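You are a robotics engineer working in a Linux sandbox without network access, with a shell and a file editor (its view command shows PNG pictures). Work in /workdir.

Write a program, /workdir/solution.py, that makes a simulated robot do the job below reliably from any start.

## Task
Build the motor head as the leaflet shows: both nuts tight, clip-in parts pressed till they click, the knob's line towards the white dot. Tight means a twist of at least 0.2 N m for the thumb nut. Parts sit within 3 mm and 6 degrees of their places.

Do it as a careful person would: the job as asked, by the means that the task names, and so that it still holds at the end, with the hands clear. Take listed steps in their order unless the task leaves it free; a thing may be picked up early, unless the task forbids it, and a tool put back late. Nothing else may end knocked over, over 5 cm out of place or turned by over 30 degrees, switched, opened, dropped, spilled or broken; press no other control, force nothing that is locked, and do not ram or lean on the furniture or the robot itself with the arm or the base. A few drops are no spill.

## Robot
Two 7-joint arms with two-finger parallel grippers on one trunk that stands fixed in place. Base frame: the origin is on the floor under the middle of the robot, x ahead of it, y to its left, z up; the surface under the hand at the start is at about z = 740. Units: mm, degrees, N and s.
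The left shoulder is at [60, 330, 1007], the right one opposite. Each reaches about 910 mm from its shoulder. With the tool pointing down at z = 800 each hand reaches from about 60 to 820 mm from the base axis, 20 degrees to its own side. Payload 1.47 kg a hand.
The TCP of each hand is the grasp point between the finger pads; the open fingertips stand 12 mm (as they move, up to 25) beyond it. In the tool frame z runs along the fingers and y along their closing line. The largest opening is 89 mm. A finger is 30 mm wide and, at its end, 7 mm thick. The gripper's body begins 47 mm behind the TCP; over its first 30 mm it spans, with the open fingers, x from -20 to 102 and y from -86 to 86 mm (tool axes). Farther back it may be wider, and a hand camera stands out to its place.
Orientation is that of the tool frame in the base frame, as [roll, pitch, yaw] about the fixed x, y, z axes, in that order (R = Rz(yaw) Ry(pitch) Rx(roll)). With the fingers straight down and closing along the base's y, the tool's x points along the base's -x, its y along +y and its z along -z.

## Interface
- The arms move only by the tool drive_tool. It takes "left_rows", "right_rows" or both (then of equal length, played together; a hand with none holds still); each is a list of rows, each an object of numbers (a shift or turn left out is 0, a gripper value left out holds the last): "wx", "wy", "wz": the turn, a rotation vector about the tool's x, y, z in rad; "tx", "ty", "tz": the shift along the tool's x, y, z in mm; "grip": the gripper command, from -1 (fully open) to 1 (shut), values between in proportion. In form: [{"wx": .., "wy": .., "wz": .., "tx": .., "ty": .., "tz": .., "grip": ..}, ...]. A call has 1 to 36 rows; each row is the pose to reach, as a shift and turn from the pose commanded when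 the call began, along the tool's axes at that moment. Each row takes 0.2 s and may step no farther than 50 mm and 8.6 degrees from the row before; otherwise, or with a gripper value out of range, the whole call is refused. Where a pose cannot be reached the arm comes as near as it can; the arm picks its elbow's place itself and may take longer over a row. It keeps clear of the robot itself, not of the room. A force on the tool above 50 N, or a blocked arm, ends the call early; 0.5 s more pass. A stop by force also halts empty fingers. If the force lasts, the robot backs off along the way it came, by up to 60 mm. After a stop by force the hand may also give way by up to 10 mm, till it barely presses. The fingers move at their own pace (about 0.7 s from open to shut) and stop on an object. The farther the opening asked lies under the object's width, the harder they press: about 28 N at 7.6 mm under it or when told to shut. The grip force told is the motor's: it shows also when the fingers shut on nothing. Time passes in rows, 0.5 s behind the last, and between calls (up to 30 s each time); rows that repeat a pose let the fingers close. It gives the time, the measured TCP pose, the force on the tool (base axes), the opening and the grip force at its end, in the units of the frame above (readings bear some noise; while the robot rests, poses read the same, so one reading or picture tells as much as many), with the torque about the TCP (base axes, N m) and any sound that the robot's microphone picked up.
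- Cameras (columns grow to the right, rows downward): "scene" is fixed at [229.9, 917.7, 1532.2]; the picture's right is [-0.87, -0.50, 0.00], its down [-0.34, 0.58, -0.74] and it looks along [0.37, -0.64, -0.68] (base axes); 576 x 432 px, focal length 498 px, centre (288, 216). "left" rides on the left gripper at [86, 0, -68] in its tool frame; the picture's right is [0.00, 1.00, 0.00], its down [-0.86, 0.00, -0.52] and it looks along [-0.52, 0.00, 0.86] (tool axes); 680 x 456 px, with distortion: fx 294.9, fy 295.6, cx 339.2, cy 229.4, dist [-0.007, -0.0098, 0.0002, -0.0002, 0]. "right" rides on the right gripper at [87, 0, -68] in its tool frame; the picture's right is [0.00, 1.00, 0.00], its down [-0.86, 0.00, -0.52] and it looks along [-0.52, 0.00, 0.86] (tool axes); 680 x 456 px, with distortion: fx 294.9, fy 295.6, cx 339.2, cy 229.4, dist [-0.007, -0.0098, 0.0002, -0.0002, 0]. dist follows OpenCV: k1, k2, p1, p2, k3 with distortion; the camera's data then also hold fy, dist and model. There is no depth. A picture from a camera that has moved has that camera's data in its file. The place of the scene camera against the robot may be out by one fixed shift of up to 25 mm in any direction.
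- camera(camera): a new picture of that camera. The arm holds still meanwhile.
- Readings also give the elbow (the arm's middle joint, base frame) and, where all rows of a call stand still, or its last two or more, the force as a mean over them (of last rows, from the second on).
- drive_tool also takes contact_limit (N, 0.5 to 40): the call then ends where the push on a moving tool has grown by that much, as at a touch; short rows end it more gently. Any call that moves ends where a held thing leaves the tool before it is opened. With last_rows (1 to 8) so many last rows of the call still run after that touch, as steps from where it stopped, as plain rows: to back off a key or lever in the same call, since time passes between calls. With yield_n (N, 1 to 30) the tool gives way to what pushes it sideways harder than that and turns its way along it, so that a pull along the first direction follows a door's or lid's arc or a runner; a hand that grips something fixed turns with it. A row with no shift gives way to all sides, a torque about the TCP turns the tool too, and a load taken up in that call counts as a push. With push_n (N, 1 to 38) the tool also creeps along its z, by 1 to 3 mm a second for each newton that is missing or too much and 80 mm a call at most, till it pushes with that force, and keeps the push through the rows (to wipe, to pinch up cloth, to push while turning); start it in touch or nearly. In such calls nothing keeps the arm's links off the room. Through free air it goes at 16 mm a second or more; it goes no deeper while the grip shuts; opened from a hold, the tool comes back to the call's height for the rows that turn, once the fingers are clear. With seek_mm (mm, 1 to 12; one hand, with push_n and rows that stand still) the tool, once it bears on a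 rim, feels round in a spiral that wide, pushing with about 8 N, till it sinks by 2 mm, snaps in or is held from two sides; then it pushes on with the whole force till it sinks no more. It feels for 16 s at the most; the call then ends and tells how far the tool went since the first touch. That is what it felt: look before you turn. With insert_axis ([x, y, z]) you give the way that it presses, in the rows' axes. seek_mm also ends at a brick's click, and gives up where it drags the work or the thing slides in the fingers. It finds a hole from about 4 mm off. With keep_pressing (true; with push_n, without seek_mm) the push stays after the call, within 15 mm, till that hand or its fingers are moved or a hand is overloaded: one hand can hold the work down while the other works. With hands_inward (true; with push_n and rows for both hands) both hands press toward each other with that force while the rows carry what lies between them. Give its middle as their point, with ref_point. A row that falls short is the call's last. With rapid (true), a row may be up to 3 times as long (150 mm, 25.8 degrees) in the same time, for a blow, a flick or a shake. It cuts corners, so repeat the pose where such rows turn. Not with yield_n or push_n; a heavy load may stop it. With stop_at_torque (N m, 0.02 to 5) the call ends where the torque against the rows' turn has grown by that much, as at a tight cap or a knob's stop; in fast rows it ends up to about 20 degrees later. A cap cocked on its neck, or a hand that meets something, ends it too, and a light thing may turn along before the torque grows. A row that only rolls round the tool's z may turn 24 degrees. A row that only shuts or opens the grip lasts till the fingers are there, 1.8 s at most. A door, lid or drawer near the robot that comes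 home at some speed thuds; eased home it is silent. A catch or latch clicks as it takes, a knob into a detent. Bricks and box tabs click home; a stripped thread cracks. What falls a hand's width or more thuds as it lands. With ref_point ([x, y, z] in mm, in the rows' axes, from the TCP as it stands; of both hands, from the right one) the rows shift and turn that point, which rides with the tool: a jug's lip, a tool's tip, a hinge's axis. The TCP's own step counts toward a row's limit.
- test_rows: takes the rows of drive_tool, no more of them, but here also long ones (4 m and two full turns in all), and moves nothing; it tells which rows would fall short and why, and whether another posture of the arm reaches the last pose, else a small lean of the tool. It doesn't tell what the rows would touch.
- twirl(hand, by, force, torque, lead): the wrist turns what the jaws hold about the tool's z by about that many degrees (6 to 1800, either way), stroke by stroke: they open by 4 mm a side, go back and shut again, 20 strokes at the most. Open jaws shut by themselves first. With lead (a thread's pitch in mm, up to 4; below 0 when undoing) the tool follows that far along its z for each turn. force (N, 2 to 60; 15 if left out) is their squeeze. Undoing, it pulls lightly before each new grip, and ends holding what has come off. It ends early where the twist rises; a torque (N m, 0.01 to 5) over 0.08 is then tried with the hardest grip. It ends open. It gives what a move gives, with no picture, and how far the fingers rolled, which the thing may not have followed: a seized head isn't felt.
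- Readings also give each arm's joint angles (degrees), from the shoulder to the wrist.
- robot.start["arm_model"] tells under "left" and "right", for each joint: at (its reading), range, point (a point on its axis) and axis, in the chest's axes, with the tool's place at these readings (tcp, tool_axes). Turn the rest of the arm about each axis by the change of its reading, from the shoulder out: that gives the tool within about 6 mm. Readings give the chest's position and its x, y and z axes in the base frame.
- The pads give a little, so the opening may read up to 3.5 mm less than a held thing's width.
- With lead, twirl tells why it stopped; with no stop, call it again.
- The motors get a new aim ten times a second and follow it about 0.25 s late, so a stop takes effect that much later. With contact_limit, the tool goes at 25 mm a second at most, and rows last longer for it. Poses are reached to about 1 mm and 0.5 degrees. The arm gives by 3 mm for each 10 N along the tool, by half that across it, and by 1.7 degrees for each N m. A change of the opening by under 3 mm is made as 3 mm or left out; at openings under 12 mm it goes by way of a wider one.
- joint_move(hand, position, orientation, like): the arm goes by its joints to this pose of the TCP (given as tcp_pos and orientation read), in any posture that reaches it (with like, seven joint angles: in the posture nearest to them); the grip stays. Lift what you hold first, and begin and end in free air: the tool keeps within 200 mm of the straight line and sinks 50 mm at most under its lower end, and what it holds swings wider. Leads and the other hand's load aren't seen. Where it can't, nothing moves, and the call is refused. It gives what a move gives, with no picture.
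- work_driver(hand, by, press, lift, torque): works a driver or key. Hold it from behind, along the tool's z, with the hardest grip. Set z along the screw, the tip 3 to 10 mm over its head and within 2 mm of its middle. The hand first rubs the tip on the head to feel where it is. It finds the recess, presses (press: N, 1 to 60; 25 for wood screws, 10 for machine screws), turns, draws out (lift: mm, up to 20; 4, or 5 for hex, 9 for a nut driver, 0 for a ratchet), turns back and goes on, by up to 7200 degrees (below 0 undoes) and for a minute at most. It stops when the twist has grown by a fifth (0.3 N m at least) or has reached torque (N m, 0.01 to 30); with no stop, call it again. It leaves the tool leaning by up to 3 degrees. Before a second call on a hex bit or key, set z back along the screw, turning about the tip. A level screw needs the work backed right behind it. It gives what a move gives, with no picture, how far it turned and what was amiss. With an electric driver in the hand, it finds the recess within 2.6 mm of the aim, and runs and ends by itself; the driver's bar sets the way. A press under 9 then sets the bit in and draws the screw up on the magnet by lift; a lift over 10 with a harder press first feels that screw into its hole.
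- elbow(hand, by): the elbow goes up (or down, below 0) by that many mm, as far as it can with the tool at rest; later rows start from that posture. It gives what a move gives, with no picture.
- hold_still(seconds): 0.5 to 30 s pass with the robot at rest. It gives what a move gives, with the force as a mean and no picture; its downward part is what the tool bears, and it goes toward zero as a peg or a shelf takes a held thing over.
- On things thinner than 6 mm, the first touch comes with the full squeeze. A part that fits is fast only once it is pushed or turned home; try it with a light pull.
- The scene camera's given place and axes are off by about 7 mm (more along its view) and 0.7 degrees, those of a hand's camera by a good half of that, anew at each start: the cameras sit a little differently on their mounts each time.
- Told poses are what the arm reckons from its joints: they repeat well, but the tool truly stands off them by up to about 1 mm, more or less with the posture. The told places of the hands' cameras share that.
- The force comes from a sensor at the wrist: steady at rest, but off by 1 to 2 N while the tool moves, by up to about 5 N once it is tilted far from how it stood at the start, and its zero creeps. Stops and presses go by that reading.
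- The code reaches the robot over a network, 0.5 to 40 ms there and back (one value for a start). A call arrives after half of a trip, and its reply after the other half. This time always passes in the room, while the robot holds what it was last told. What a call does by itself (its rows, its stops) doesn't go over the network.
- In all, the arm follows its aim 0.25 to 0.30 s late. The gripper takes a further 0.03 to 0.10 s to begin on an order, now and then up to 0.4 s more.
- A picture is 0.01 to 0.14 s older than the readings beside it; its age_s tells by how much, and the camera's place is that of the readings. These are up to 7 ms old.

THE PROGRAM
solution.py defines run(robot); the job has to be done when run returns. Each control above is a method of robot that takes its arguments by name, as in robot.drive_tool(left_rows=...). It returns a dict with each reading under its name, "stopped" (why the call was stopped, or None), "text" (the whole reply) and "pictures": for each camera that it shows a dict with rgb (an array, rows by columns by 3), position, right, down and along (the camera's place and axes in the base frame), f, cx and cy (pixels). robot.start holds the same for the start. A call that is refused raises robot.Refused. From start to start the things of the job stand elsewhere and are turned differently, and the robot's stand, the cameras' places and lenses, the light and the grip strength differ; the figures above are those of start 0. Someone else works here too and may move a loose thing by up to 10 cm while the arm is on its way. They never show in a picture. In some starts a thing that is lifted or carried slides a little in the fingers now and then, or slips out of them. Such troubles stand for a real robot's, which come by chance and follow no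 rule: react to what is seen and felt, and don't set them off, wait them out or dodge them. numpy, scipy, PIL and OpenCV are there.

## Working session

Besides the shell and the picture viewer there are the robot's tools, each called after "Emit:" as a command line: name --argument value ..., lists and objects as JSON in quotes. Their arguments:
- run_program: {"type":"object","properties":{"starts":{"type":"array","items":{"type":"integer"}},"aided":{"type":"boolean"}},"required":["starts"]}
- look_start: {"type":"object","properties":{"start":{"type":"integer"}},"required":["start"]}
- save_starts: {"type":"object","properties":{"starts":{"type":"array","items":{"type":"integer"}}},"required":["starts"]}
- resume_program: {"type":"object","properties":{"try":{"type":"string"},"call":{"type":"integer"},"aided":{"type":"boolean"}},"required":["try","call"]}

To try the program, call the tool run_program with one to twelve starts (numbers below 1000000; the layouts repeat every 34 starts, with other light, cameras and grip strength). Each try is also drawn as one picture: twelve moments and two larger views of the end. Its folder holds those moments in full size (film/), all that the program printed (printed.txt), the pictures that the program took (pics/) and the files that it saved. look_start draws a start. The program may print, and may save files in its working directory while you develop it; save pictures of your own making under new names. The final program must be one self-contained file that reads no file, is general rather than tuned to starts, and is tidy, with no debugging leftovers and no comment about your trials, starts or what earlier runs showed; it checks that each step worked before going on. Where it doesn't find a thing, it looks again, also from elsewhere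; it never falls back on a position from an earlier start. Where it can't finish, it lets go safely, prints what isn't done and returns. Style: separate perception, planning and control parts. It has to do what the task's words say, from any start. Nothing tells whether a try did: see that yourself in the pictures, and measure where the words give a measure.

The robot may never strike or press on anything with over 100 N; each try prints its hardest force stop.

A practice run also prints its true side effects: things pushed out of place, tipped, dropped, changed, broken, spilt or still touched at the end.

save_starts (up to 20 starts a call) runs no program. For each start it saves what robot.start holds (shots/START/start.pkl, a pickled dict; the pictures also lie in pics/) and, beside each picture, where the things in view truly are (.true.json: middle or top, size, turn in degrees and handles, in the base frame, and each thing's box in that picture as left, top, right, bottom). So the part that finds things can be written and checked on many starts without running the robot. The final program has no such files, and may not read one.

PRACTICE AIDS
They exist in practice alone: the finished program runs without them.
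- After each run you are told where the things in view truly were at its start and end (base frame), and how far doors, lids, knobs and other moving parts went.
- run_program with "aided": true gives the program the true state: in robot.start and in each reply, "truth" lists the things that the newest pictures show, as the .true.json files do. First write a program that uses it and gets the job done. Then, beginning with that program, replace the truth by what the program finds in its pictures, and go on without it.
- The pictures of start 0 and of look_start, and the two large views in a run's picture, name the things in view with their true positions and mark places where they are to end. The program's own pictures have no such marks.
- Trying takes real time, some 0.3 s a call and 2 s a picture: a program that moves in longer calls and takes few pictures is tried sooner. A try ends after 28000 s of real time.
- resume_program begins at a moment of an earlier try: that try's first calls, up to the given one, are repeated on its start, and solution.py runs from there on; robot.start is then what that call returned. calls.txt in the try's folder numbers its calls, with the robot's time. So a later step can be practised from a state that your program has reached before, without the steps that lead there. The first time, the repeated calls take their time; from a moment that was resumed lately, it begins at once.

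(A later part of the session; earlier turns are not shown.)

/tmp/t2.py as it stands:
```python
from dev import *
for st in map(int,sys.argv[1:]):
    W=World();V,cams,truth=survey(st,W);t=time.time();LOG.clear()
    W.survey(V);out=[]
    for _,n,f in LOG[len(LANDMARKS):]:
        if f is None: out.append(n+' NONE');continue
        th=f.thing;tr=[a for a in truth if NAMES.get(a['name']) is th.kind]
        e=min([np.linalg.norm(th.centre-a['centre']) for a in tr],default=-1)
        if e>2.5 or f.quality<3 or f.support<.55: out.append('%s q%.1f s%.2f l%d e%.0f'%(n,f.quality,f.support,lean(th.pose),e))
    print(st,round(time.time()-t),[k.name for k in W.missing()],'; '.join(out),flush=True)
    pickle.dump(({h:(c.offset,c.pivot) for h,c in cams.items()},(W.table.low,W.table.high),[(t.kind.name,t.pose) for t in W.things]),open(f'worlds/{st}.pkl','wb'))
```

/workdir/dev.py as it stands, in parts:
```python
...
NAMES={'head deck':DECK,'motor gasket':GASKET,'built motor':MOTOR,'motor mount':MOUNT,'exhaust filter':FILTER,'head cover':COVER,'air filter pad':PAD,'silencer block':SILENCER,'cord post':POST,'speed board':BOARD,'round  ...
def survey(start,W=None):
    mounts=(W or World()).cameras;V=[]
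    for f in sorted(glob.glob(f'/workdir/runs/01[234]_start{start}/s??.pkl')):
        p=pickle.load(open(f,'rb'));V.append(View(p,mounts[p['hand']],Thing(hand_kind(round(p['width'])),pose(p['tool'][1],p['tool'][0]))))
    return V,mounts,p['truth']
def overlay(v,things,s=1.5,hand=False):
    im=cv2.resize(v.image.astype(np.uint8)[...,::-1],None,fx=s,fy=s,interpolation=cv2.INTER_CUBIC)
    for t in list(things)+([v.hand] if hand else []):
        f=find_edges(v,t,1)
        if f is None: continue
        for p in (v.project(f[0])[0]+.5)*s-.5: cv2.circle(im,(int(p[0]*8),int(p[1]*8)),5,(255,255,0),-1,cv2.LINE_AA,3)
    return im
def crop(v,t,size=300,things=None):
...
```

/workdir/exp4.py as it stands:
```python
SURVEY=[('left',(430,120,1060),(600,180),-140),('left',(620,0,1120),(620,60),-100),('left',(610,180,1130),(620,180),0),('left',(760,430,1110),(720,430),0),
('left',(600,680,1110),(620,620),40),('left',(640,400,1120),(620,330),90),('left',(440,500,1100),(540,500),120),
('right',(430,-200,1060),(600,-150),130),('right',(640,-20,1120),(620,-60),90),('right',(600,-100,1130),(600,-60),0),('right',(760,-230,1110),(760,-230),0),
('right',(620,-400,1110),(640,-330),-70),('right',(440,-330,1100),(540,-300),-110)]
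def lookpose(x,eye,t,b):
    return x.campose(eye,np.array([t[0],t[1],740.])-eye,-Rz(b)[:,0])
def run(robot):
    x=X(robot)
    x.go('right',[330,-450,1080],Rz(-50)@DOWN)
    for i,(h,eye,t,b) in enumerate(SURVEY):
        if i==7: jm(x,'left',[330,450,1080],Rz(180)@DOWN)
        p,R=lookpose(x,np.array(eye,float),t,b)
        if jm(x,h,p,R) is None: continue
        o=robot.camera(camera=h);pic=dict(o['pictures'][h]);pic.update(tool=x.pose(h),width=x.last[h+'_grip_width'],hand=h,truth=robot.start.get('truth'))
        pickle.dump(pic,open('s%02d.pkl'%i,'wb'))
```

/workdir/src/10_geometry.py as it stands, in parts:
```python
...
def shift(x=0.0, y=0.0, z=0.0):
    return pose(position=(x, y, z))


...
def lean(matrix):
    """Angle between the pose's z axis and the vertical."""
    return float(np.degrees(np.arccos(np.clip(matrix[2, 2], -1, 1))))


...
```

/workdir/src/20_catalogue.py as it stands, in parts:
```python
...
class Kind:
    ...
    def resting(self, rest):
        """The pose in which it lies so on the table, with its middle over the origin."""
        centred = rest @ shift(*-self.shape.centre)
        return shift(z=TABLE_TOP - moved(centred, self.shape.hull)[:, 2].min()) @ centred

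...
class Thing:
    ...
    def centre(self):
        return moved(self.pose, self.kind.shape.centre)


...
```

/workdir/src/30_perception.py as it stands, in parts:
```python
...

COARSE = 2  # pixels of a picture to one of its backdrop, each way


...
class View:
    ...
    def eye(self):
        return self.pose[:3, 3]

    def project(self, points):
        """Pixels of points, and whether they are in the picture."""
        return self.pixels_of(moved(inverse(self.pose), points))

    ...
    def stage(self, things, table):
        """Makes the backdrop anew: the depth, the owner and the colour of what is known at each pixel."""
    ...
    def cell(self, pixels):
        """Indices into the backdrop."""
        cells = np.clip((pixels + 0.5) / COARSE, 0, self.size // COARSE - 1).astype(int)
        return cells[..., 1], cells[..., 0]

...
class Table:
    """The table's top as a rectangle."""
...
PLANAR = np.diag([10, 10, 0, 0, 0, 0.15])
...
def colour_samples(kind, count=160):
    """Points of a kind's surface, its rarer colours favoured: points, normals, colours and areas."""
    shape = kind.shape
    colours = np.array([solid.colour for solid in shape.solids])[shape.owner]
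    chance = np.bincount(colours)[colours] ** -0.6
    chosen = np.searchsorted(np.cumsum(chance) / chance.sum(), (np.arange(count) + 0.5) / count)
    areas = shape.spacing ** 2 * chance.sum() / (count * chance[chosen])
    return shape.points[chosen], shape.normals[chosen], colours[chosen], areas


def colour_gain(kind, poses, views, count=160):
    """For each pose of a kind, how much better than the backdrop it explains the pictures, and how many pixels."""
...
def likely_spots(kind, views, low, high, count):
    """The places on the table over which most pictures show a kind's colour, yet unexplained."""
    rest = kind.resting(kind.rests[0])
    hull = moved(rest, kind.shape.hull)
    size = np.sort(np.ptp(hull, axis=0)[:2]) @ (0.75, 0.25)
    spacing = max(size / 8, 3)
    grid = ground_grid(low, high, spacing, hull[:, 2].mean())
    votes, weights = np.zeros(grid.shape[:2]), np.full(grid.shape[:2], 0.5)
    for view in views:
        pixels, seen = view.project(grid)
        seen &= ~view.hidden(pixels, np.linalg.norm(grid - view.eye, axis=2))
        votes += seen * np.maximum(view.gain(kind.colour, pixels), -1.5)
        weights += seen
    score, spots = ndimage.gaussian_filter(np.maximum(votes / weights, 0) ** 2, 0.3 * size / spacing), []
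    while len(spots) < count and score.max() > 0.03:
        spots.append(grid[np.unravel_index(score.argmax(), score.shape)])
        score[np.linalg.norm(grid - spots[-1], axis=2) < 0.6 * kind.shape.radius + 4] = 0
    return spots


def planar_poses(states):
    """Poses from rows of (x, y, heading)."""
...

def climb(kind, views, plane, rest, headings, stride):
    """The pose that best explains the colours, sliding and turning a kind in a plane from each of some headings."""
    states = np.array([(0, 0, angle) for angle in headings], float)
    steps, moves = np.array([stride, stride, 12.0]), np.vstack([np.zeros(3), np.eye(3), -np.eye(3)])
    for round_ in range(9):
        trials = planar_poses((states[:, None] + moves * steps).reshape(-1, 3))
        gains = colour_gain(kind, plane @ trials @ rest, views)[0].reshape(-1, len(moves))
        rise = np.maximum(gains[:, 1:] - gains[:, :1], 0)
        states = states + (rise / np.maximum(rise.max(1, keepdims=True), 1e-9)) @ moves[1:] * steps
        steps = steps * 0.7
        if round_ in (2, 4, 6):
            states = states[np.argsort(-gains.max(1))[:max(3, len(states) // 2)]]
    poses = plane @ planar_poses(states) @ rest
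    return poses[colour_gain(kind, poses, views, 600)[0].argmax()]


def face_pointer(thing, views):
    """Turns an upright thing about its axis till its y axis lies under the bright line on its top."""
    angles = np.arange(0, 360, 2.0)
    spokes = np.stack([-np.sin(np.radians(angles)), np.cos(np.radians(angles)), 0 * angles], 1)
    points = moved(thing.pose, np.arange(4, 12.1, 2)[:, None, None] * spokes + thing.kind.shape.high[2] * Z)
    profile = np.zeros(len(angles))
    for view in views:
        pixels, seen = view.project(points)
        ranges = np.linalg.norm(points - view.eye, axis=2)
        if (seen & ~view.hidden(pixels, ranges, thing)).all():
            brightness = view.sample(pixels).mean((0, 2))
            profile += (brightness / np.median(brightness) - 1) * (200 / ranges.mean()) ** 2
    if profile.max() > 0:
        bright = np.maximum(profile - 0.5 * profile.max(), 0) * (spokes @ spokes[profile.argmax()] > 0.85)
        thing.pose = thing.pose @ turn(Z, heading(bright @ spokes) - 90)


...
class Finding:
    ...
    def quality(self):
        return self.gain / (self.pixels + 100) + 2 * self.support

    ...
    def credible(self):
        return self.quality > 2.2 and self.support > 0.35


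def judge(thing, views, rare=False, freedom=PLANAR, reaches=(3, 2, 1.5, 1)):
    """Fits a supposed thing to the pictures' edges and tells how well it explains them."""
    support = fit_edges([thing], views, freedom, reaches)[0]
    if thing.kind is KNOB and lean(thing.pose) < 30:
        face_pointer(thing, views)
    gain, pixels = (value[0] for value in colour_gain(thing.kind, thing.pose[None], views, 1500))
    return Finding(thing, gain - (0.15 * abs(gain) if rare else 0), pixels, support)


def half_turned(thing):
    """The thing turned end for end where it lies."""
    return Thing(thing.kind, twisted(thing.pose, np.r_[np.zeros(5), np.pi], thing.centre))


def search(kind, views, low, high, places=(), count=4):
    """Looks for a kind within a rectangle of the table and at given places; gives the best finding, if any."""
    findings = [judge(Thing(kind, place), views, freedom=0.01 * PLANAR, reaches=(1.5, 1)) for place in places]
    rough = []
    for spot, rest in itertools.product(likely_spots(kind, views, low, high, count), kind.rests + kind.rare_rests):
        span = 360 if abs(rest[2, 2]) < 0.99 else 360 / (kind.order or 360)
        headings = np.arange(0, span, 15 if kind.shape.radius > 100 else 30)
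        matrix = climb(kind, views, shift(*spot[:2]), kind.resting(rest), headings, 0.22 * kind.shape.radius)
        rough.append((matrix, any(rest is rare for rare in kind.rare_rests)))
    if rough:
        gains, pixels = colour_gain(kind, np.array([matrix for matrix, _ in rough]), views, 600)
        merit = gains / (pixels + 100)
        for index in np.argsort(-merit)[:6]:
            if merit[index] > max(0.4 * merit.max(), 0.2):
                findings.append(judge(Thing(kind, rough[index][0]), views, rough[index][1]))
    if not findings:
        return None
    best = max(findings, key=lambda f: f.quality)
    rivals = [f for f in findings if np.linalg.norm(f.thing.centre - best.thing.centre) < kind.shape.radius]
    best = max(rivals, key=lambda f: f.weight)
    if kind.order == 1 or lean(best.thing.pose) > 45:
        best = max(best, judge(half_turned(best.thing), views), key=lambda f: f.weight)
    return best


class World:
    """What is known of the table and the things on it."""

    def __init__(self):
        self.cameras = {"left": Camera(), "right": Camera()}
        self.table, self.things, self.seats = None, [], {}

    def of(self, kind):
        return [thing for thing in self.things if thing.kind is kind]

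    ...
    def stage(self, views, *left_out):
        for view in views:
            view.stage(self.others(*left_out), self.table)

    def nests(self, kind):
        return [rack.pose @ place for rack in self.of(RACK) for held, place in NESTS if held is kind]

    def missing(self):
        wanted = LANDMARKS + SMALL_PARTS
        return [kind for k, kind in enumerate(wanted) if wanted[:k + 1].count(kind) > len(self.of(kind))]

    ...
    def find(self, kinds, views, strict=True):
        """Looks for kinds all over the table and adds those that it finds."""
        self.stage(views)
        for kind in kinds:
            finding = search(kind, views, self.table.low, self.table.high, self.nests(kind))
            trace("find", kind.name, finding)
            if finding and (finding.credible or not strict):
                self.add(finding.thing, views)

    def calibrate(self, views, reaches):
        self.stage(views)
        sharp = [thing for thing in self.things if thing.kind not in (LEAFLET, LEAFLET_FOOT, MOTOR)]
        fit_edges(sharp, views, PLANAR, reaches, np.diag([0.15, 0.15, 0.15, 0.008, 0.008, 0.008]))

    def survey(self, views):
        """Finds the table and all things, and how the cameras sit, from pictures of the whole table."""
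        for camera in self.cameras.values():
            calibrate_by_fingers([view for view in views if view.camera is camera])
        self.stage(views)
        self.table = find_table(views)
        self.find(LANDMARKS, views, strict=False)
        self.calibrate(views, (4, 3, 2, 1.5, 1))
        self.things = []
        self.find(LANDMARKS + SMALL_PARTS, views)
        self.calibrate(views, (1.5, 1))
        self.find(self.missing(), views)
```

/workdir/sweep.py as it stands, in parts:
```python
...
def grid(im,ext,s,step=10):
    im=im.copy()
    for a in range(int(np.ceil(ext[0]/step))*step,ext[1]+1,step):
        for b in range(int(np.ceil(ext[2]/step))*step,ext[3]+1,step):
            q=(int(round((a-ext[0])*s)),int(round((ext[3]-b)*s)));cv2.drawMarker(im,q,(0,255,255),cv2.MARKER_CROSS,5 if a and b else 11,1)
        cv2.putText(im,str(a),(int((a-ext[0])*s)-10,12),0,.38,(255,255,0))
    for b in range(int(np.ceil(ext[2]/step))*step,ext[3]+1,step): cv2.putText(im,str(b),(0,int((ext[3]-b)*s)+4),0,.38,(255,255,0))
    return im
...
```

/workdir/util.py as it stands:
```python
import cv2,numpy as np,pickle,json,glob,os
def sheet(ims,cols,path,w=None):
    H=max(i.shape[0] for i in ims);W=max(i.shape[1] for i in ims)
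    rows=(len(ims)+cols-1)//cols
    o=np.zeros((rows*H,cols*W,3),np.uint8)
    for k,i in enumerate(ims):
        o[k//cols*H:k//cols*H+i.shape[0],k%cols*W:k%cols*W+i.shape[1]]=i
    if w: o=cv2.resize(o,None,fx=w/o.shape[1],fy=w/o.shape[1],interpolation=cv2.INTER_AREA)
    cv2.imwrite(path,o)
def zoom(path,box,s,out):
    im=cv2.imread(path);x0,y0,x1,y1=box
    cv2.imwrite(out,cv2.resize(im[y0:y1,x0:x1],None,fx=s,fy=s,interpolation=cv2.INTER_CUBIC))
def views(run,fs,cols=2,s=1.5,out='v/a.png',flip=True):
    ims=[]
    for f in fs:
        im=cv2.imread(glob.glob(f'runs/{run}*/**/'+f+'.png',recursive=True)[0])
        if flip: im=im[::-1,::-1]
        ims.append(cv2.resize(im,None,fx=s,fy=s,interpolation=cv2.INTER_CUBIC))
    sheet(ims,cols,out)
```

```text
start 54: the program ran to its end; ended at 35 s after 28 calls; force stops 0; side effects: none; picture: runs/013_start54/film.png
truly, at the start (base frame, mm): head deck middle [606.0, 230.0, 818.0], turned -90.0 degrees; motor gasket middle [746.0, -258.0, 745.0], turned 138.0 degrees; built motor middle [700.0, -25.0, 796.0], turned -82.0 degrees; motor mount middle [605.0, -171.0, 747.0], turned 26.0 degrees; exhaust filter middle [629.0, -257.0, 770.0], turned -94.0 degrees; head cover middle [658.0, 529.0, 814.0], turned 1.0 degrees; air filter pad middle [457.0, 454.0, 747.0], turned -96.0 degrees; silencer block middle [441.0, -220.0, 773.0], turned -114.0 degrees; silencer block middle [516.0, -153.0, 773.0], turned -76.0 degrees; cord post middle [392.0, 71.0, 749.0], turned 7.0 degrees; cord post middle [462.0, 207.0, 749.0], turned 94.0 degrees; speed board middle [563.0, 3.0, 748.0], turned 128.0 degrees; round capacitor middle [697.0, -149.0, 751.0], turned -108.0 degrees; square relay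 middle [510.0, -105.0, 751.0], turned -106.0 degrees; thumb nut middle [394.0, 176.0, 749.0], turned 79.0 degrees; thumb nut middle [378.0, 13.0, 749.0], turned -134.0 degrees
truly, at the end (base frame, mm): head deck middle [606.0, 230.0, 818.0], turned -90.0 degrees; motor gasket middle [746.0, -258.0, 745.0], turned 138.0 degrees; built motor middle [700.0, -25.0, 796.0], turned -82.0 degrees; motor mount middle [605.0, -171.0, 747.0], turned 26.0 degrees; exhaust filter middle [629.0, -257.0, 770.0], turned -94.0 degrees; head cover middle [658.0, 529.0, 814.0], turned 1.0 degrees; air filter pad middle [457.0, 454.0, 747.0], turned -96.0 degrees; silencer block middle [441.0, -220.0, 773.0], turned -114.0 degrees; silencer block middle [516.0, -153.0, 773.0], turned -76.0 degrees; cord post middle [392.0, 71.0, 749.0], turned 7.0 degrees; cord post middle [462.0, 207.0, 749.0], turned 94.0 degrees; speed board middle [563.0, 3.0, 748.0], turned 128.0 degrees; round capacitor middle [697.0, -149.0, 751.0], turned -108.0 degrees; square relay middle [510.0, -105.0, 751.0], turned -106.0 degrees; thumb nut middle [394.0, 176.0, 749.0], turned 79.0 degrees; thumb nut middle [378.0, 13.0, 749.0], turned -134.0 degrees
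go right [ 330. -450. 1080.] err [-0.1 -0.1 -0.1] 0.3 None F [0.0, 0.3, -0.1] w 88.8 [44.7, -55.4, -39.6, 127.2, -31.9, 99.3, -116.0]
jm left [502. 162. 988.] err [-0.23 -0.55 -0.57] None q [   4.   -6.   13.  122.   13.   57. -130.] dq [ 2.  0. -2. -0. -0.  0.  0.] t 3.8 0.64
jm left [ 627.   54. 1024.] err [ 0.24 -0.3  -0.08] None q [ 13.  30.   7.  70.  19.  78. -84.] dq [-2.  1.  4. -1. -2.  0.  1.] t 5.7 0.8
jm left [ 574.  180. 1026.] err [-0.02  0.9  -0.06] None q [  4.  -9.  14. 129. -16.  30.  30.] dq [ 2.  0. -3.  0. -0.  0.  0.] t 8.7 1.28
jm left [ 710.  430. 1012.] err [-0.14 -0.8   0.78] None q [ -8.  18.  -2.  95.   7.  42. -14.] dq [-2. -0.  2. -0. -1.  0.  1.] t 11.1 1.0
jm left [ 575.  639. 1011.] err [-1.3  -0.11  1.12] None q [-25.   6.  -7. 114.   9.  32.   4.] dq [ 5. -0. -5.  0.  2.  0. -1.] t 12.2 0.5
jm left [ 635.  343. 1026.] err [ 0.15  0.6  -0.52] None q [  5.  24.   3.  77. -21.  85. 100.] dq [ 2. -0. -3.  0.  1. -0. -0.] t 15.7 1.38
jm left [ 486.  466. 1006.] err [-0.01  0.61  0.24] None q [ -3.  -8.  -2. 123. -30.  67. 130.] dq [ 5. -0. -5. -0. -1.  0.  0.] t 17.4 0.78
jm left [ 330  450 1080] err [-0.2 -0.2 -0.6] None q [-24. -36.   0. 130.   0.  86. -24.] dq [ 1. -0. -1.  0. -1. -0.  1.] t 21.2 1.66
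jm right [ 500. -217.  977.] err [ 0.5   0.27 -0.56] None q [  61.  -16.  -56.  132.   24.   50. -144.] dq [-0.  1.  0. -1.  1.  1. -1.] t 23.1 0.88
jm right [ 635.  -70. 1022.] err [ 0.76 -0.23  0.09] None q [ 10.  27.   8.  76.  22.  73. -78.] dq [-1.  0.  1. -0. -0. -0.  0.] t 25.1 0.96
jm right [ 561.  -90. 1028.] err [-0.17 -0.1   0.54] None q [  5.  -5.  22. 124. -15.  31.  40.] dq [ 4. -0. -4. -0. -1.  0.  1.] t 28.2 1.28
jm right [ 721. -230. 1007.] err [-0.37  0.9  -0.03] None q [ 10.  18.  -0. 100.  -9.  32.  16.] dq [-1. -0.  1. -0. -0.  0. -0.] t 30.2 0.81
jm right [ 612. -345. 1015.] err [-0.11 -0.08  0.08] None q [  3.   5.   3. 107. -24.  57.  88.] dq [ 4. -0. -5.  0.  0. -0. -0.] t 33.2 1.27
jm right [ 479. -285. 1008.] err [-0.12  0.3  -0.02] None q [ 15.  -9.   4. 122. -25.  73. 140.] dq [-2. -0.  1.  0.  0. -0. -0.] t 35.0 0.74

start 55: the program ran to its end; ended at 31 s after 28 calls; force stops 0; side effects: none; picture: runs/013_start55/film.png
truly, at the start (base frame, mm): head deck middle [676.0, 143.0, 818.0], turned -90.0 degrees; motor gasket middle [783.0, -375.0, 745.0], turned -95.0 degrees; built motor middle [729.0, -133.0, 796.0], turned -85.0 degrees; motor mount middle [558.0, -300.0, 747.0], turned -145.0 degrees; exhaust filter middle [693.0, -248.0, 770.0], turned 21.0 degrees; head cover middle [669.0, 534.0, 814.0], turned -2.0 degrees; air filter pad middle [509.0, 267.0, 747.0], turned -84.0 degrees; silencer block middle [554.0, -191.0, 773.0], turned 60.0 degrees; silencer block middle [539.0, -373.0, 773.0], turned -119.0 degrees; cord post middle [698.0, 354.0, 749.0], turned -159.0 degrees; cord post middle [557.0, -59.0, 749.0], turned 32.0 degrees; speed board middle [634.0, -109.0, 768.0], turned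 -88.0 degrees; round capacitor middle [658.0, -331.0, 751.0], turned -174.0 degrees; square relay middle [889.0, -171.0, 751.0], turned 59.0 degrees; thumb nut middle [573.0, 372.0, 749.0], turned 3.0 degrees; thumb nut middle [478.0, -51.0, 749.0], turned -10.0 degrees
truly, at the end (base frame, mm): head deck middle [676.0, 143.0, 818.0], turned -90.0 degrees; motor gasket middle [783.0, -375.0, 745.0], turned -95.0 degrees; built motor middle [729.0, -133.0, 796.0], turned -85.0 degrees; motor mount middle [558.0, -300.0, 747.0], turned -145.0 degrees; exhaust filter middle [693.0, -248.0, 770.0], turned 21.0 degrees; head cover middle [669.0, 534.0, 814.0], turned -2.0 degrees; air filter pad middle [509.0, 267.0, 747.0], turned -84.0 degrees; silencer block middle [554.0, -191.0, 773.0], turned 60.0 degrees; silencer block middle [539.0, -373.0, 773.0], turned -119.0 degrees; cord post middle [698.0, 354.0, 749.0], turned -159.0 degrees; cord post middle [557.0, -59.0, 749.0], turned 32.0 degrees; speed board middle [634.0, -109.0, 768.0], turned -88.0 degrees; round capacitor middle [658.0, -331.0, 751.0], turned -174.0 degrees; thumb nut middle [573.0, 372.0, 749.0], turned 3.0 degrees; thumb nut middle [478.0, -51.0, 749.0], turned -10.0 degrees; red rocker middle [480.0, 53.0, 760.0], turned -90.0 degrees
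go right [ 330. -450. 1080.] err [-0.2 -0.1  0.2] 0.2 None F [0.3, 0.2, -0.1] w 88.8 [43.0, -54.3, -39.0, 127.5, -31.0, 98.4, -117.5]
jm left [502. 162. 988.] err [-0.03  0.05 -0.07] None q [   4.   -6.   13.  122.   13.   57. -130.] dq [ 1.  0. -2. -0. -0.  0. -0.] t 3.7 0.64
jm left [ 627.   54. 1024.] err [-0.36 -0.9   0.12] None q [ 13.  30.   7.  70.  19.  78. -84.] dq [-1.  0.  1. -0. -1.  0.  0.] t 5.4 0.72
jm left [ 574.  180. 1026.] err [-0.42 -0.2  -0.06] None q [  4.  -9.  14. 129. -16.  30.  30.] dq [ 4.  0. -3.  0. -1. -0.  1.] t 8.3 1.22
jm left [ 710.  430. 1012.] err [-0.14  0.6  -0.22] None q [ -8.  18.  -2.  95.   7.  42. -14.] dq [-1.  0.  1. -0. -0.  0.  0.] t 9.9 0.68
jm left [ 575.  639. 1011.] err [-1.7   0.99 -0.88] None q [-25.   6.  -7. 114.   9.  32.   4.] dq [ 6. -0. -7.  1.  1. -0. -1.] t 11.0 0.54
jm left [ 635.  343. 1026.] err [ 0.45 -0.1   0.08] None q [  5.  24.   3.  77. -21.  85. 100.] dq [ 3.  0. -4. -0.  2. -0. -1.] t 13.6 1.09
jm left [ 486.  466. 1006.] err [-0.21  0.01 -0.36] None q [ -3.  -8.  -2. 123. -30.  67. 130.] dq [-0. -0.  0.  0. -0. -0.  0.] t 15.2 0.66
jm left [ 330  450 1080] err [-0.5 -0.2 -0.5] None q [-24. -36.   0. 130.   0.  86. -24.] dq [-1. -0.  1.  0.  0. -0. -0.] t 19.0 1.62
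jm right [ 500. -217.  977.] err [-0.2  -0.13  0.34] None q [  61.  -16.  -56.  132.   24.   50. -144.] dq [-1.  0.  1. -0.  0.  0.  0.] t 20.8 0.96
jm right [ 635.  -70. 1022.] err [ 0.36 -0.23  0.29] None q [ 10.  27.   8.  76.  22.  73. -78.] dq [-1.  0.  1. -0. -0.  0. -0.] t 22.8 0.96
jm right [ 561.  -90. 1028.] err [ 0.13 -0.4  -0.06] None q [  5.  -5.  22. 124. -15.  31.  40.] dq [ 4.  0. -4. -0. -1.  0.  1.] t 25.8 1.27
jm right [ 721. -230. 1007.] err [ 0.13 -0.8  -0.23] None q [ 10.  18.  -0. 100.  -9.  32.  16.] dq [-0. -0.  0.  0. -0. -0. -0.] t 27.2 0.62
jm right [ 612. -345. 1015.] err [-0.31  0.62 -0.72] None q [  3.   5.   3. 107. -24.  57.  88.] dq [ 5. -0. -5.  0.  0. -0. -0.] t 29.3 0.9
jm right [ 479. -285. 1008.] err [-0.32  0.4  -0.32] None q [ 15.  -9.   4. 122. -25.  73. 140.] dq [-2. -0.  1.  0.  0. -0. -0.] t 31.1 0.98

start 56: the program ran to its end; ended at 42 s after 28 calls; force stops 0; side effects: none; picture: runs/013_start56/film.png
truly, at the start (base frame, mm): head deck middle [612.0, 94.0, 818.0], turned -90.0 degrees; motor gasket middle [705.0, -320.0, 745.0], turned -90.0 degrees; built motor middle [700.0, -175.0, 796.0], turned -82.0 degrees; motor mount middle [725.0, -413.0, 747.0], turned 172.0 degrees; exhaust filter middle [429.0, -352.0, 770.0], turned 107.0 degrees; head cover middle [674.0, 473.0, 814.0], turned 87.0 degrees; air filter pad middle [484.0, 319.0, 747.0], turned 52.0 degrees; silencer block middle [518.0, -338.0, 773.0], turned 83.0 degrees; silencer block middle [506.0, -122.0, 773.0], turned -178.0 degrees; cord post middle [589.0, -140.0, 749.0], turned 49.0 degrees; cord post middle [452.0, -54.0, 749.0], turned 57.0 degrees; speed board middle [810.0, -383.0, 748.0], turned 172.0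 degrees; round capacitor middle [390.0, 76.0, 751.0], turned -177.0 degrees; square relay middle [595.0, -228.0, 751.0], turned 88.0 degrees; thumb nut middle [391.0, 201.0, 749.0], turned 175.0 degrees; thumb nut middle [385.0, -161.0, 749.0], turned -51.0 degrees
truly, at the end (base frame, mm): head deck middle [612.0, 94.0, 818.0], turned -90.0 degrees; motor gasket middle [705.0, -320.0, 745.0], turned -90.0 degrees; built motor middle [700.0, -175.0, 796.0], turned -82.0 degrees; motor mount middle [725.0, -413.0, 747.0], turned 172.0 degrees; exhaust filter middle [429.0, -352.0, 770.0], turned 107.0 degrees; head cover middle [674.0, 473.0, 814.0], turned 87.0 degrees; air filter pad middle [484.0, 319.0, 747.0], turned 52.0 degrees; silencer block middle [518.0, -338.0, 773.0], turned 83.0 degrees; silencer block middle [506.0, -122.0, 773.0], turned -178.0 degrees; cord post middle [589.0, -140.0, 749.0], turned 49.0 degrees; cord post middle [452.0, -54.0, 749.0], turned 57.0 degrees; speed board middle [810.0, -383.0, 748.0], turned 172.0 degrees; round capacitor middle [390.0, 76.0, 751.0], turned -177.0 degrees; square relay middle [595.0, -228.0, 751.0], turned 88.0 degrees; thumb nut middle [391.0, 201.0, 749.0], turned 175.0 degrees; thumb nut middle [385.0, -161.0, 749.0], turned -51.0 degrees
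go right [ 330. -450. 1080.] err [-0.1  0.  -0.4] 0.14 None F [-0.3, 0.2, -0.3] w 88.9 [-97.6, -58.7, 40.7, 126.8, 34.7, 102.0, 164.7]
jm left [502. 162. 988.] err [-0.13  0.25  0.43] None q [   4.   -6.   13.  122.   13.   57. -130.] dq [ 2. -0. -2.  0.  0.  0. -0.] t 3.9 0.75
jm left [ 627.   54. 1024.] err [ 0.54 -0.2  -0.28] None q [ 13.  30.   7.  70.  19.  78. -84.] dq [-2.  0.  4. -0. -2. -0.  1.] t 5.8 0.88
jm left [ 574.  180. 1026.] err [-0.02  0.3   0.24] None q [  4.  -9.  14. 129. -16.  30.  30.] dq [ 4.  0. -4. -0. -1.  0.  0.] t 8.9 1.24
jm left [ 710.  430. 1012.] err [-0.14 -1.2  -0.02] None q [ -8.  18.  -2.  95.   7.  42. -14.] dq [-1. -0.  1.  0. -1. -0.  1.] t 11.4 0.99
jm left [ 575.  639. 1011.] err [ 1.3  -2.01 -0.08] None q [-25.   6.  -7. 114.   9.  32.   4.] dq [ 7.  0. -7.  0.  0. -0.  0.] t 13.4 0.8
jm left [ 635.  343. 1026.] err [ 0.25 -0.    0.08] None q [  5.  24.   3.  77. -21.  85. 100.] dq [ 3. -0. -4.  0.  1. -1. -1.] t 16.9 1.33
jm left [ 486.  466. 1006.] err [-0.01  0.11  0.34] None q [ -3.  -8.  -2. 123. -30.  67. 130.] dq [ 3. -0. -3.  0. -1.  0.  0.] t 18.8 0.79
jm left [ 330  450 1080] err [-0.2  0.3 -0.5] None q [-24. -36.   0. 130.   0.  86. -24.] dq [ 1. -0. -1.  0. -0. -0.  1.] t 22.6 1.65
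jm right [ 500. -217.  977.] err [-0.1  -0.23 -0.06] None q [  61.  -16.  -56.  132.   24.   50. -144.] dq [-2.  1.  2. -0.  1.  0. -1.] t 29.4 3.05
jm right [ 635.  -70. 1022.] err [0.26 0.17 0.29] None q [ 10.  27.   8.  76.  22.  73. -78.] dq [-1.  0.  1. -0. -1. -0.  0.] t 31.6 0.94
jm right [ 561.  -90. 1028.] err [ 0.03 -0.1  -0.36] None q [  5.  -5.  22. 124. -15.  31.  40.] dq [ 6.  0. -5.  0. -1. -0.  1.] t 34.7 1.5
jm right [ 721. -230. 1007.] err [ 0.03  0.3  -0.23] None q [ 10.  18.  -0. 100.  -9.  32.  16.] dq [-0. -0.  0. -0. -0.  0.  0.] t 36.8 0.89
jm right [ 612. -345. 1015.] err [ 0.09  0.12 -1.02] None q [  3.   5.   3. 107. -24.  57.  88.] dq [ 2. -0. -2.  0.  0. -0.  0.] t 39.8 1.19
jm right [ 479. -285. 1008.] err [-0.42  0.4  -0.62] None q [ 15.  -9.   4. 122. -25.  73. 140.] dq [-4. -0.  4.  0.  1. -0. -0.] t 41.7 0.81
```

```bash
cd /workdir
cp /tmp/t2.py t_survey.py
cat >> dev.py <<'E'
KINDS={k.name:k for k in list(globals().values()) if isinstance(k,Kind)}
def load(st,views=True):
    W=World();c,t,th=pickle.load(open(f'/workdir/worlds/{st}.pkl','rb'))
    for h in c: W.cameras[h].offset,W.cameras[h].pivot=c[h]
    W.table=Table(*t);W.things=[Thing(KINDS[n],p) for n,p in th]
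    if not views: return W
    V,_,truth=survey(st,W);return W,V,truth
def best_views(V,p,n=3,thing=None):
    c=[v for v in V if v.project(np.array(p,float))[1] and v.owner[v.cell(v.project(np.array(p,float))[0])]!=id(v.hand)]
    return sorted(c,key=lambda v:np.linalg.norm(v.eye-p))[:n]
E
cat > /tmp/t4.py <<'E'
from dev import *
ims=[]
for st,k in((34,NUT),(39,FILTER),(44,FILTER),(40,KNOB)):
    W,V,truth=load(st)
    order=LANDMARKS+SMALL_PARTS
    W.things=[t for t in W.things if t.kind is LEAFLET_FOOT or order.index(t.kind)<order.index(k)]
    W.stage(V)
    sp=likely_spots(k,V,W.table.low,W.table.high,8)
    print(st,k.name,[a['centre'] for a in truth if NAMES.get(a['name']) is k],np.array(sp)[:,:2].tolist())
    for s in sp[:4]:
        m=climb(k,V,shift(*s[:2]),k.resting(k.rests[0]),np.arange(0,360/(k.order or 360),30),.22*k.shape.radius)
        f=judge(Thing(k,m),V);print('   ',f.thing.centre.round(),round(f.gain/f.pixels,2),round(f.support,2))
        ims.append(crop(best_views(V,f.thing.centre)[0],f.thing,200))
    while len(ims)%4: ims.append(ims[-1]*0)
os.system('rm -f v/*.png');sheet(ims,8,'v/a.png')
E
./py /tmp/t4.py
```

```text
34 thumb nut [[604.0, 423.0, 749.0], [432.0, 51.0, 749.0]] [[430.375, 51.75], [605.875, 423.0], [1054.75, 129.375], [1031.125, 139.5], [1017.625, 146.25], [1004.125, 153.0], [990.625, 156.375], [1068.25, 126.0]]
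    [431.  51. 749.] 3.03 0.93
    [604. 424. 749.] 3.07 0.91
    [1055.  132.  749.] 3.4 0.17
    [1025.  143.  749.] 3.37 0.18
39 exhaust filter [[529.0, -104.0, 770.0]] [[781.9187499999977, -239.40000000000146], [781.9187499999977, -270.8500000000013], [781.9187499999977, -207.95000000000164], [754.3999999999978, -255.12500000000136], [498.8687499999993, -109.6687500000022], [553.906249999999, -101.80625000000225], [809.4374999999975, -223.67500000000155], [526.3874999999991, -86.08125000000234]]
    [ 775. -236.  770.] 1.36 0.24
    [ 770. -241.  770.] 1.07 0.21
    [ 776. -233.  770.] 1.3 0.22
    [ 774. -238.  770.] 1.29 0.27
44 exhaust filter [[527.0, -76.0, 770.0]] [[553.837499999999, -5.806250000002251], [526.3187499999991, 9.918749999997658], [553.837499999999, 25.643749999997567], [569.5624999999989, -33.32500000000209], [498.7999999999993, -76.56875000000184], [585.2874999999988, -5.806250000002251], [549.906249999999, -84.4312500000018], [526.3187499999991, -21.53125000000216]]
    [553.  -2. 770.] 1.44 0.18
    [551.   5. 770.] 1.22 0.22
    [555.  -4. 770.] 1.42 0.22
    [550.  -8. 770.] 1.4 0.23
40 knob [] [[458.6749999999995, 444.26249999999425], [1030.399999999996, 139.8374999999961], [1034.112499999996, 154.68749999999602], [1026.687499999996, 124.9874999999962], [1037.824999999996, 169.53749999999593], [1045.249999999996, 143.5499999999961], [1048.962499999996, 158.399999999996], [458.6749999999995, 459.11249999999416]]
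    [460. 445. 749.] 2.12 0.65
    [1030.  137.  749.] 2.67 0.2
    [1032.  140.  749.] 2.81 0.21
    [1022.  126.  749.] 2.06 0.16
```

View /workdir/v/a.png

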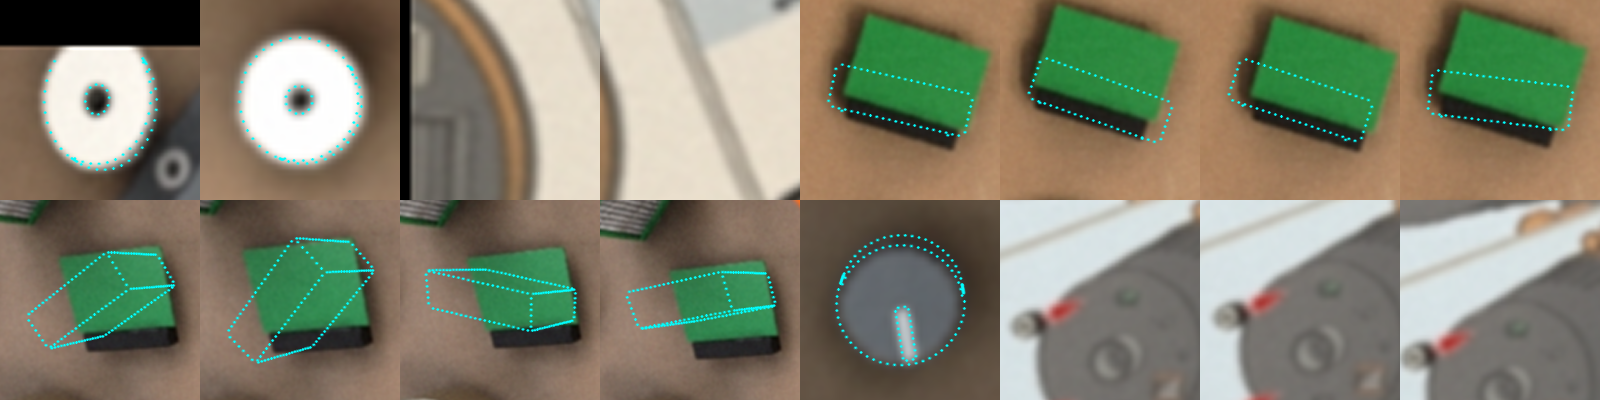

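```bash
cd /workdir && python - <<'E'
p='src/30_perception.py';s=open(p).read()
s=s.replace('''        spots.append(grid[np.unravel_index(score.argmax(), score.shape)])
        score[np.linalg.norm(grid - spots[-1], axis=2) < 0.6 * kind.shape.radius + 4] = 0
''','''        spots.append(grid[np.unravel_index(score.argmax(), score.shape)])
        apart = np.linalg.norm(grid - spots[-1], axis=2) / (kind.shape.radius + 4)
        score *= np.interp(apart, (0.6, 0.7, 1.5, 2), (0, 0.3, 0.6, 1))
''')
a=s.index('def search(');b=s.index('class World:')
s=s[:a]+'''def examine(kind, views, spot):
    """The likeliest way in which a kind lies near a spot."""
    rests, poses = kind.rests + kind.rare_rests, []
    for rest in rests:
        span = 360 if abs(rest[2, 2]) < 0.99 else 360 / (kind.order or 360)
        headings = np.arange(0, span, 15 if kind.shape.radius > 100 else 30)
        poses.append(climb(kind, views, shift(*spot[:2]), kind.resting(rest), headings, 0.22 * kind.shape.radius))
    gains = colour_gain(kind, np.array(poses), views, 600)[0]
    findings = []
    for way in np.flatnonzero(gains >= max(0.6 * gains.max(), 1)):
        rare = way >= len(kind.rests)
        findings.append(judge(Thing(kind, poses[way]), views, rare))
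        if kind.order == 1 or lean(poses[way]) > 45 and not kind.reversible:
            findings.append(judge(half_turned(findings[-1].thing), views, rare))
    return max(findings, key=lambda f: f.weight, default=None)


def search(kind, views, low, high, places=(), count=5):
    """Looks for a kind within a rectangle of the table and at given places; gives the best finding, if any."""
    findings = [judge(Thing(kind, place), views, freedom=0.01 * PLANAR, reaches=(1.5, 1)) for place in places]
    findings += filter(None, (examine(kind, views, spot) for spot in likely_spots(kind, views, low, high, count)))
    if not findings:
        return None
    best = max(findings, key=lambda f: f.quality)
    rivals = [f for f in findings if np.linalg.norm(f.thing.centre - best.thing.centre) < kind.shape.radius]
    return max(rivals, key=lambda f: f.weight)


'''+s[b:]
s=s.replace("finding = search(kind, views, self.table.low, self.table.high, self.nests(kind))","finding = search(kind, views, self.table.low, np.minimum(self.table.high, (FARTHEST, np.inf)),\n                             self.nests(kind), 2 if kind.shape.radius > 100 else 5)")
s=s.replace("COARSE = 2  # pixels of a picture to one of its backdrop, each way","COARSE = 2  # pixels of a picture to one of its backdrop, each way\nFARTHEST = 980  # how far ahead of the robot things are looked for")
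s=s.replace("return self.gain / (self.pixels + 100) + 2 * self.support","return self.gain / (self.pixels + 100) + 3 * self.support").replace("self.quality > 2.2 and","self.quality > 2.5 and")
open(p,'w').write(s)
E
sed -i 's/f.quality<3 or f.support<.55/(f.quality<3.5 or f.support<.6) and th.kind not in(MOTOR,LEAFLET)/' t_survey.py
sed -i 's/^        print(.go.*$//; s/^    print(.jm.*$//' base.py; cat base.py exp4.py > solution.py
(./py t_survey.py 34 39 40 44 46 47 48 49 > /tmp/o1 2>&1 & ./py t_survey.py 50 51 52 53 54 55 56 > /tmp/o2 2>&1; wait); cat /tmp/o1 /tmp/o2
```

```text
34 37 ['leaflet', 'knob'] thumb nut q4.4 s0.41 l0 e409; thumb nut q4.0 s0.27 l0 e473; knob q3.9 s0.29 l0 e-1; thumb nut q4.0 s0.36 l0 e462; knob q3.9 s0.30 l0 e-1
39 30 [] cover q3.8 s0.46 l0 e1; handle q3.5 s0.42 l0 e-1
40 32 [] rack q2.5 s0.38 l0 e-1; handle q4.7 s0.50 l0 e-1; thumb nut q4.6 s0.44 l0 e482; thumb nut q4.3 s0.43 l0 e470
44 28 [] cover q3.8 s0.46 l0 e2; motor q2.8 s0.51 l0 e3
46 30 [] handle q1.8 s0.30 l180 e-1; exhaust filter q4.7 s0.59 l0 e2
47 31 [] 
48 31 [] cord post q5.3 s0.58 l80 e7
49 32 [] handle q2.1 s0.28 l180 e-1; cord post q5.4 s0.39 l80 e363
50 34 [] motor q2.4 s0.38 l0 e3
51 30 [] handle q2.2 s0.31 l180 e-1
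52 34 [] rack q3.2 s0.36 l0 e-1; handle q1.5 s0.32 l90 e-1; cord post q5.5 s0.49 l80 e397; knob q3.6 s0.37 l0 e-1
53 28 [] 
54 33 [] motor q2.6 s0.41 l0 e438; thumb nut q4.5 s0.43 l0 e461; thumb nut q4.3 s0.41 l0 e453; knob q3.8 s0.43 l0 e-1
55 29 [] motor q2.6 s0.36 l0 e4
56 28 [] handle q3.1 s0.45 l0 e-1
```

```bash
cd /workdir && cat > /tmp/t5.py <<'E'
from dev import *
ims=[]
for st,idx in((40,(2,7)),(46,(9,7)),(52,(2,7)),(54,(2,9))):
    W,V,truth=load(st);W.stage(V)
    print(st,[(t.kind.name,t.centre.round().tolist()) for t in W.things if t.kind in(LEAFLET,HANDLE,RACK,MOTOR)])
    ims+=[overlay(V[i],W.things,.75) for i in idx]
os.system('rm -f v/*.png');sheet(ims,4,'v/a.png')
E
./py /tmp/t5.py
```

```text
40 [('rack', [862.0, 314.0, 751.0]), ('handle', [435.0, -113.0, 772.0]), ('motor', [691.0, -62.0, 796.0]), ('leaflet', [911.0, 219.0, 871.0])]
46 [('leaflet', [905.0, 215.0, 871.0]), ('rack', [430.0, 180.0, 751.0]), ('motor', [681.0, -101.0, 796.0]), ('handle', [465.0, -210.0, 753.0])]
52 [('rack', [908.0, 321.0, 751.0]), ('motor', [748.0, 22.0, 796.0]), ('leaflet', [982.0, 219.0, 871.0]), ('handle', [478.0, -90.0, 753.0])]
54 [('rack', [431.0, 230.0, 751.0]), ('handle', [436.0, -59.0, 772.0]), ('motor', [933.0, 346.0, 796.0]), ('leaflet', [905.0, 237.0, 871.0])]
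```

View /workdir/v/a.png

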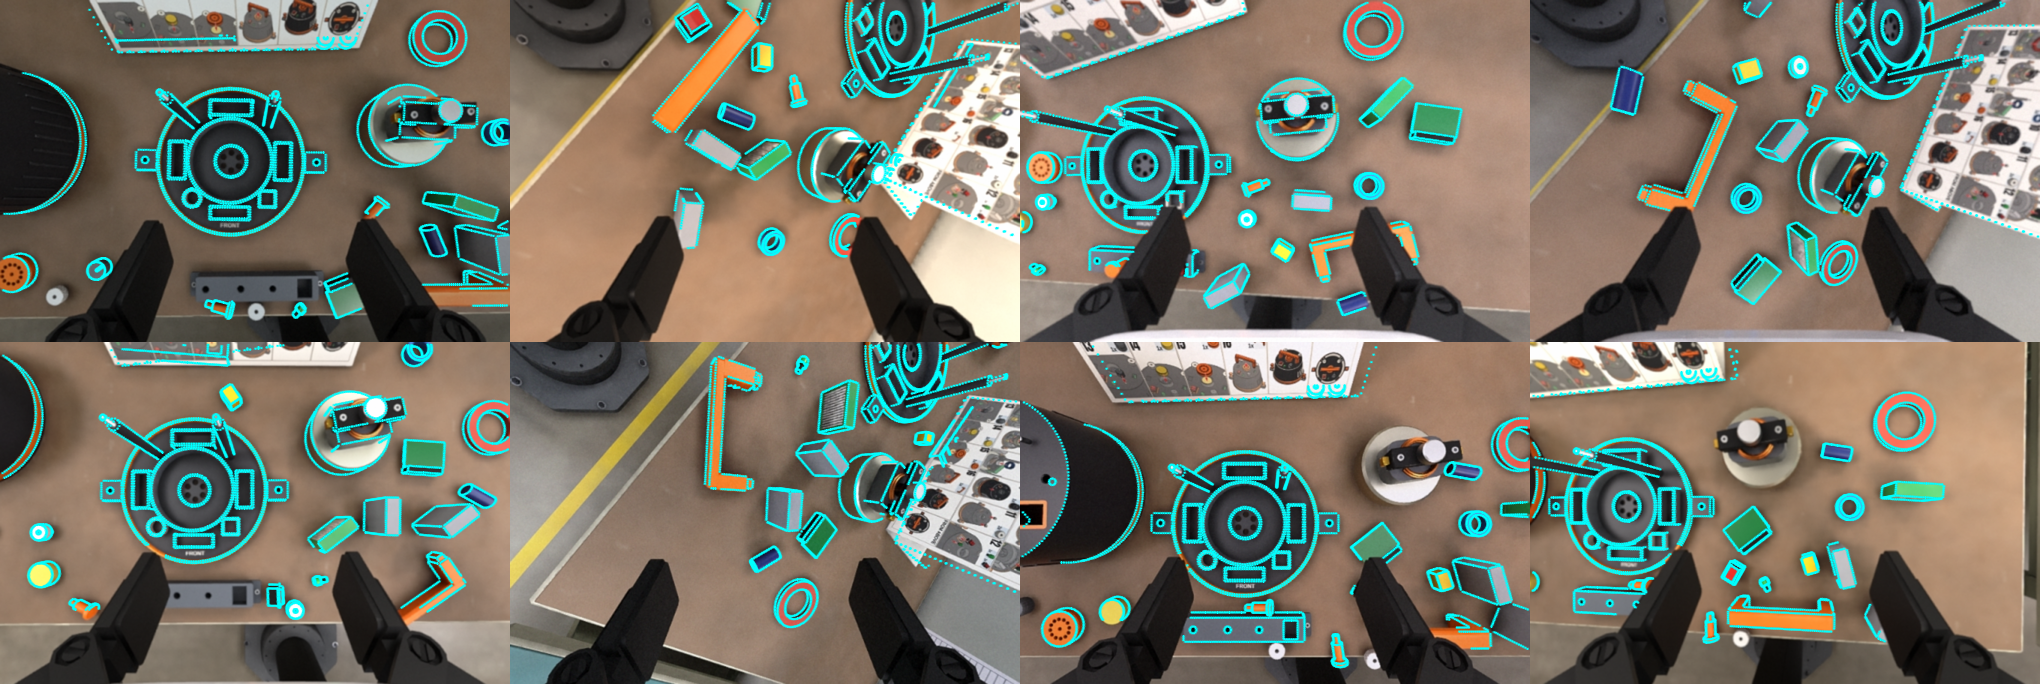

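```bash
cd /workdir && python - <<'E'
p='src/30_perception.py';s=open(p).read()
s=s.replace('''    chosen = np.searchsorted(np.cumsum(chance) / chance.sum(), (np.arange(count) + 0.5) / count)
''','''    marks = (np.arange(count) + np.arange(count) * 0.618 % 1) / count
    chosen = np.searchsorted(np.cumsum(chance) / chance.sum(), marks)
''')
a=s.index('def climb(');b=s.index('def face_pointer')
s=s[:a]+'''def climb(kind, views, plane, rest, headings, stride):
    """The pose that best explains the colours, sliding and turning a kind in a plane from each of some headings."""
    states = np.array([(0, 0, angle) for angle in headings], float)
    steps, moves = np.tile([stride, stride, 12.0], (len(states), 1)), np.vstack([np.zeros(3), np.eye(3), -np.eye(3)])
    for kept, samples in [(24, 120)] * 4 + [(10, 250)] * 3 + [(4, 600)] * 4 + [(1, 1500)] * 4:
        states, steps = states[:kept], steps[:kept]
        trials = planar_poses((states[:, None] + moves * steps[:, None]).reshape(-1, 3))
        gains = colour_gain(kind, plane @ trials @ rest, views, samples)[0].reshape(-1, len(moves))
        rise = np.maximum(gains[:, 1:] - gains[:, :1], 0)
        move = (rise * (rise > 0.3 * rise.max(1, keepdims=True)) > 0) @ moves[1:]
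        order = np.argsort(-gains.max(1))
        states, steps = (states + move * steps)[order], (steps * np.where(move != 0, 0.9, 0.65))[order]
    return plane @ planar_poses(states[:1])[0] @ rest


'''+s[b:]
s=s.replace("def judge(thing, views, rare=False, freedom=PLANAR, reaches=(3, 2, 1.5, 1)):","def judge(thing, views, rare=False, freedom=PLANAR, reaches=(4, 3, 2, 1.5, 1)):")
s=s.replace('''        self.find(LANDMARKS, views, strict=False)
        self.calibrate(views, (4, 3, 2, 1.5, 1))
        self.things = []
        self.find(LANDMARKS + SMALL_PARTS, views)
''','''        self.find(LANDMARKS, views, strict=False)
        self.calibrate(views, (4, 3, 2, 1.5, 1))
        self.things = self.of(LEAFLET) + self.of(LEAFLET_FOOT)
        self.find(self.missing(), views)
''')
s=s.replace('''            if finding and (finding.credible or not strict):
                self.add''','''            if finding and (finding.credible or not strict) and not self.behind_leaflet(finding.thing):
                self.add''') if False else s
open(p,'w').write(s)
E
(./py t_survey.py 34 39 40 44 46 47 48 49 > /tmp/o1 2>&1 & ./py t_survey.py 50 51 52 53 54 55 56 > /tmp/o2 2>&1; wait); cat /tmp/o1 /tmp/o2
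```

```text
34 68 [] 
39 64 [] cover q4.2 s0.56 l0 e2
40 74 [] 
44 68 [] 
46 68 [] 
47 71 [] 
48 67 [] cord post q5.3 s0.59 l80 e7
49 55 [] 
50 66 [] 
51 61 [] 
52 80 [] handle q1.7 s0.26 l180 e-1; knob q3.7 s0.47 l0 e-1
53 71 [] 
54 71 [] 
55 69 [] 
56 61 [] 
```

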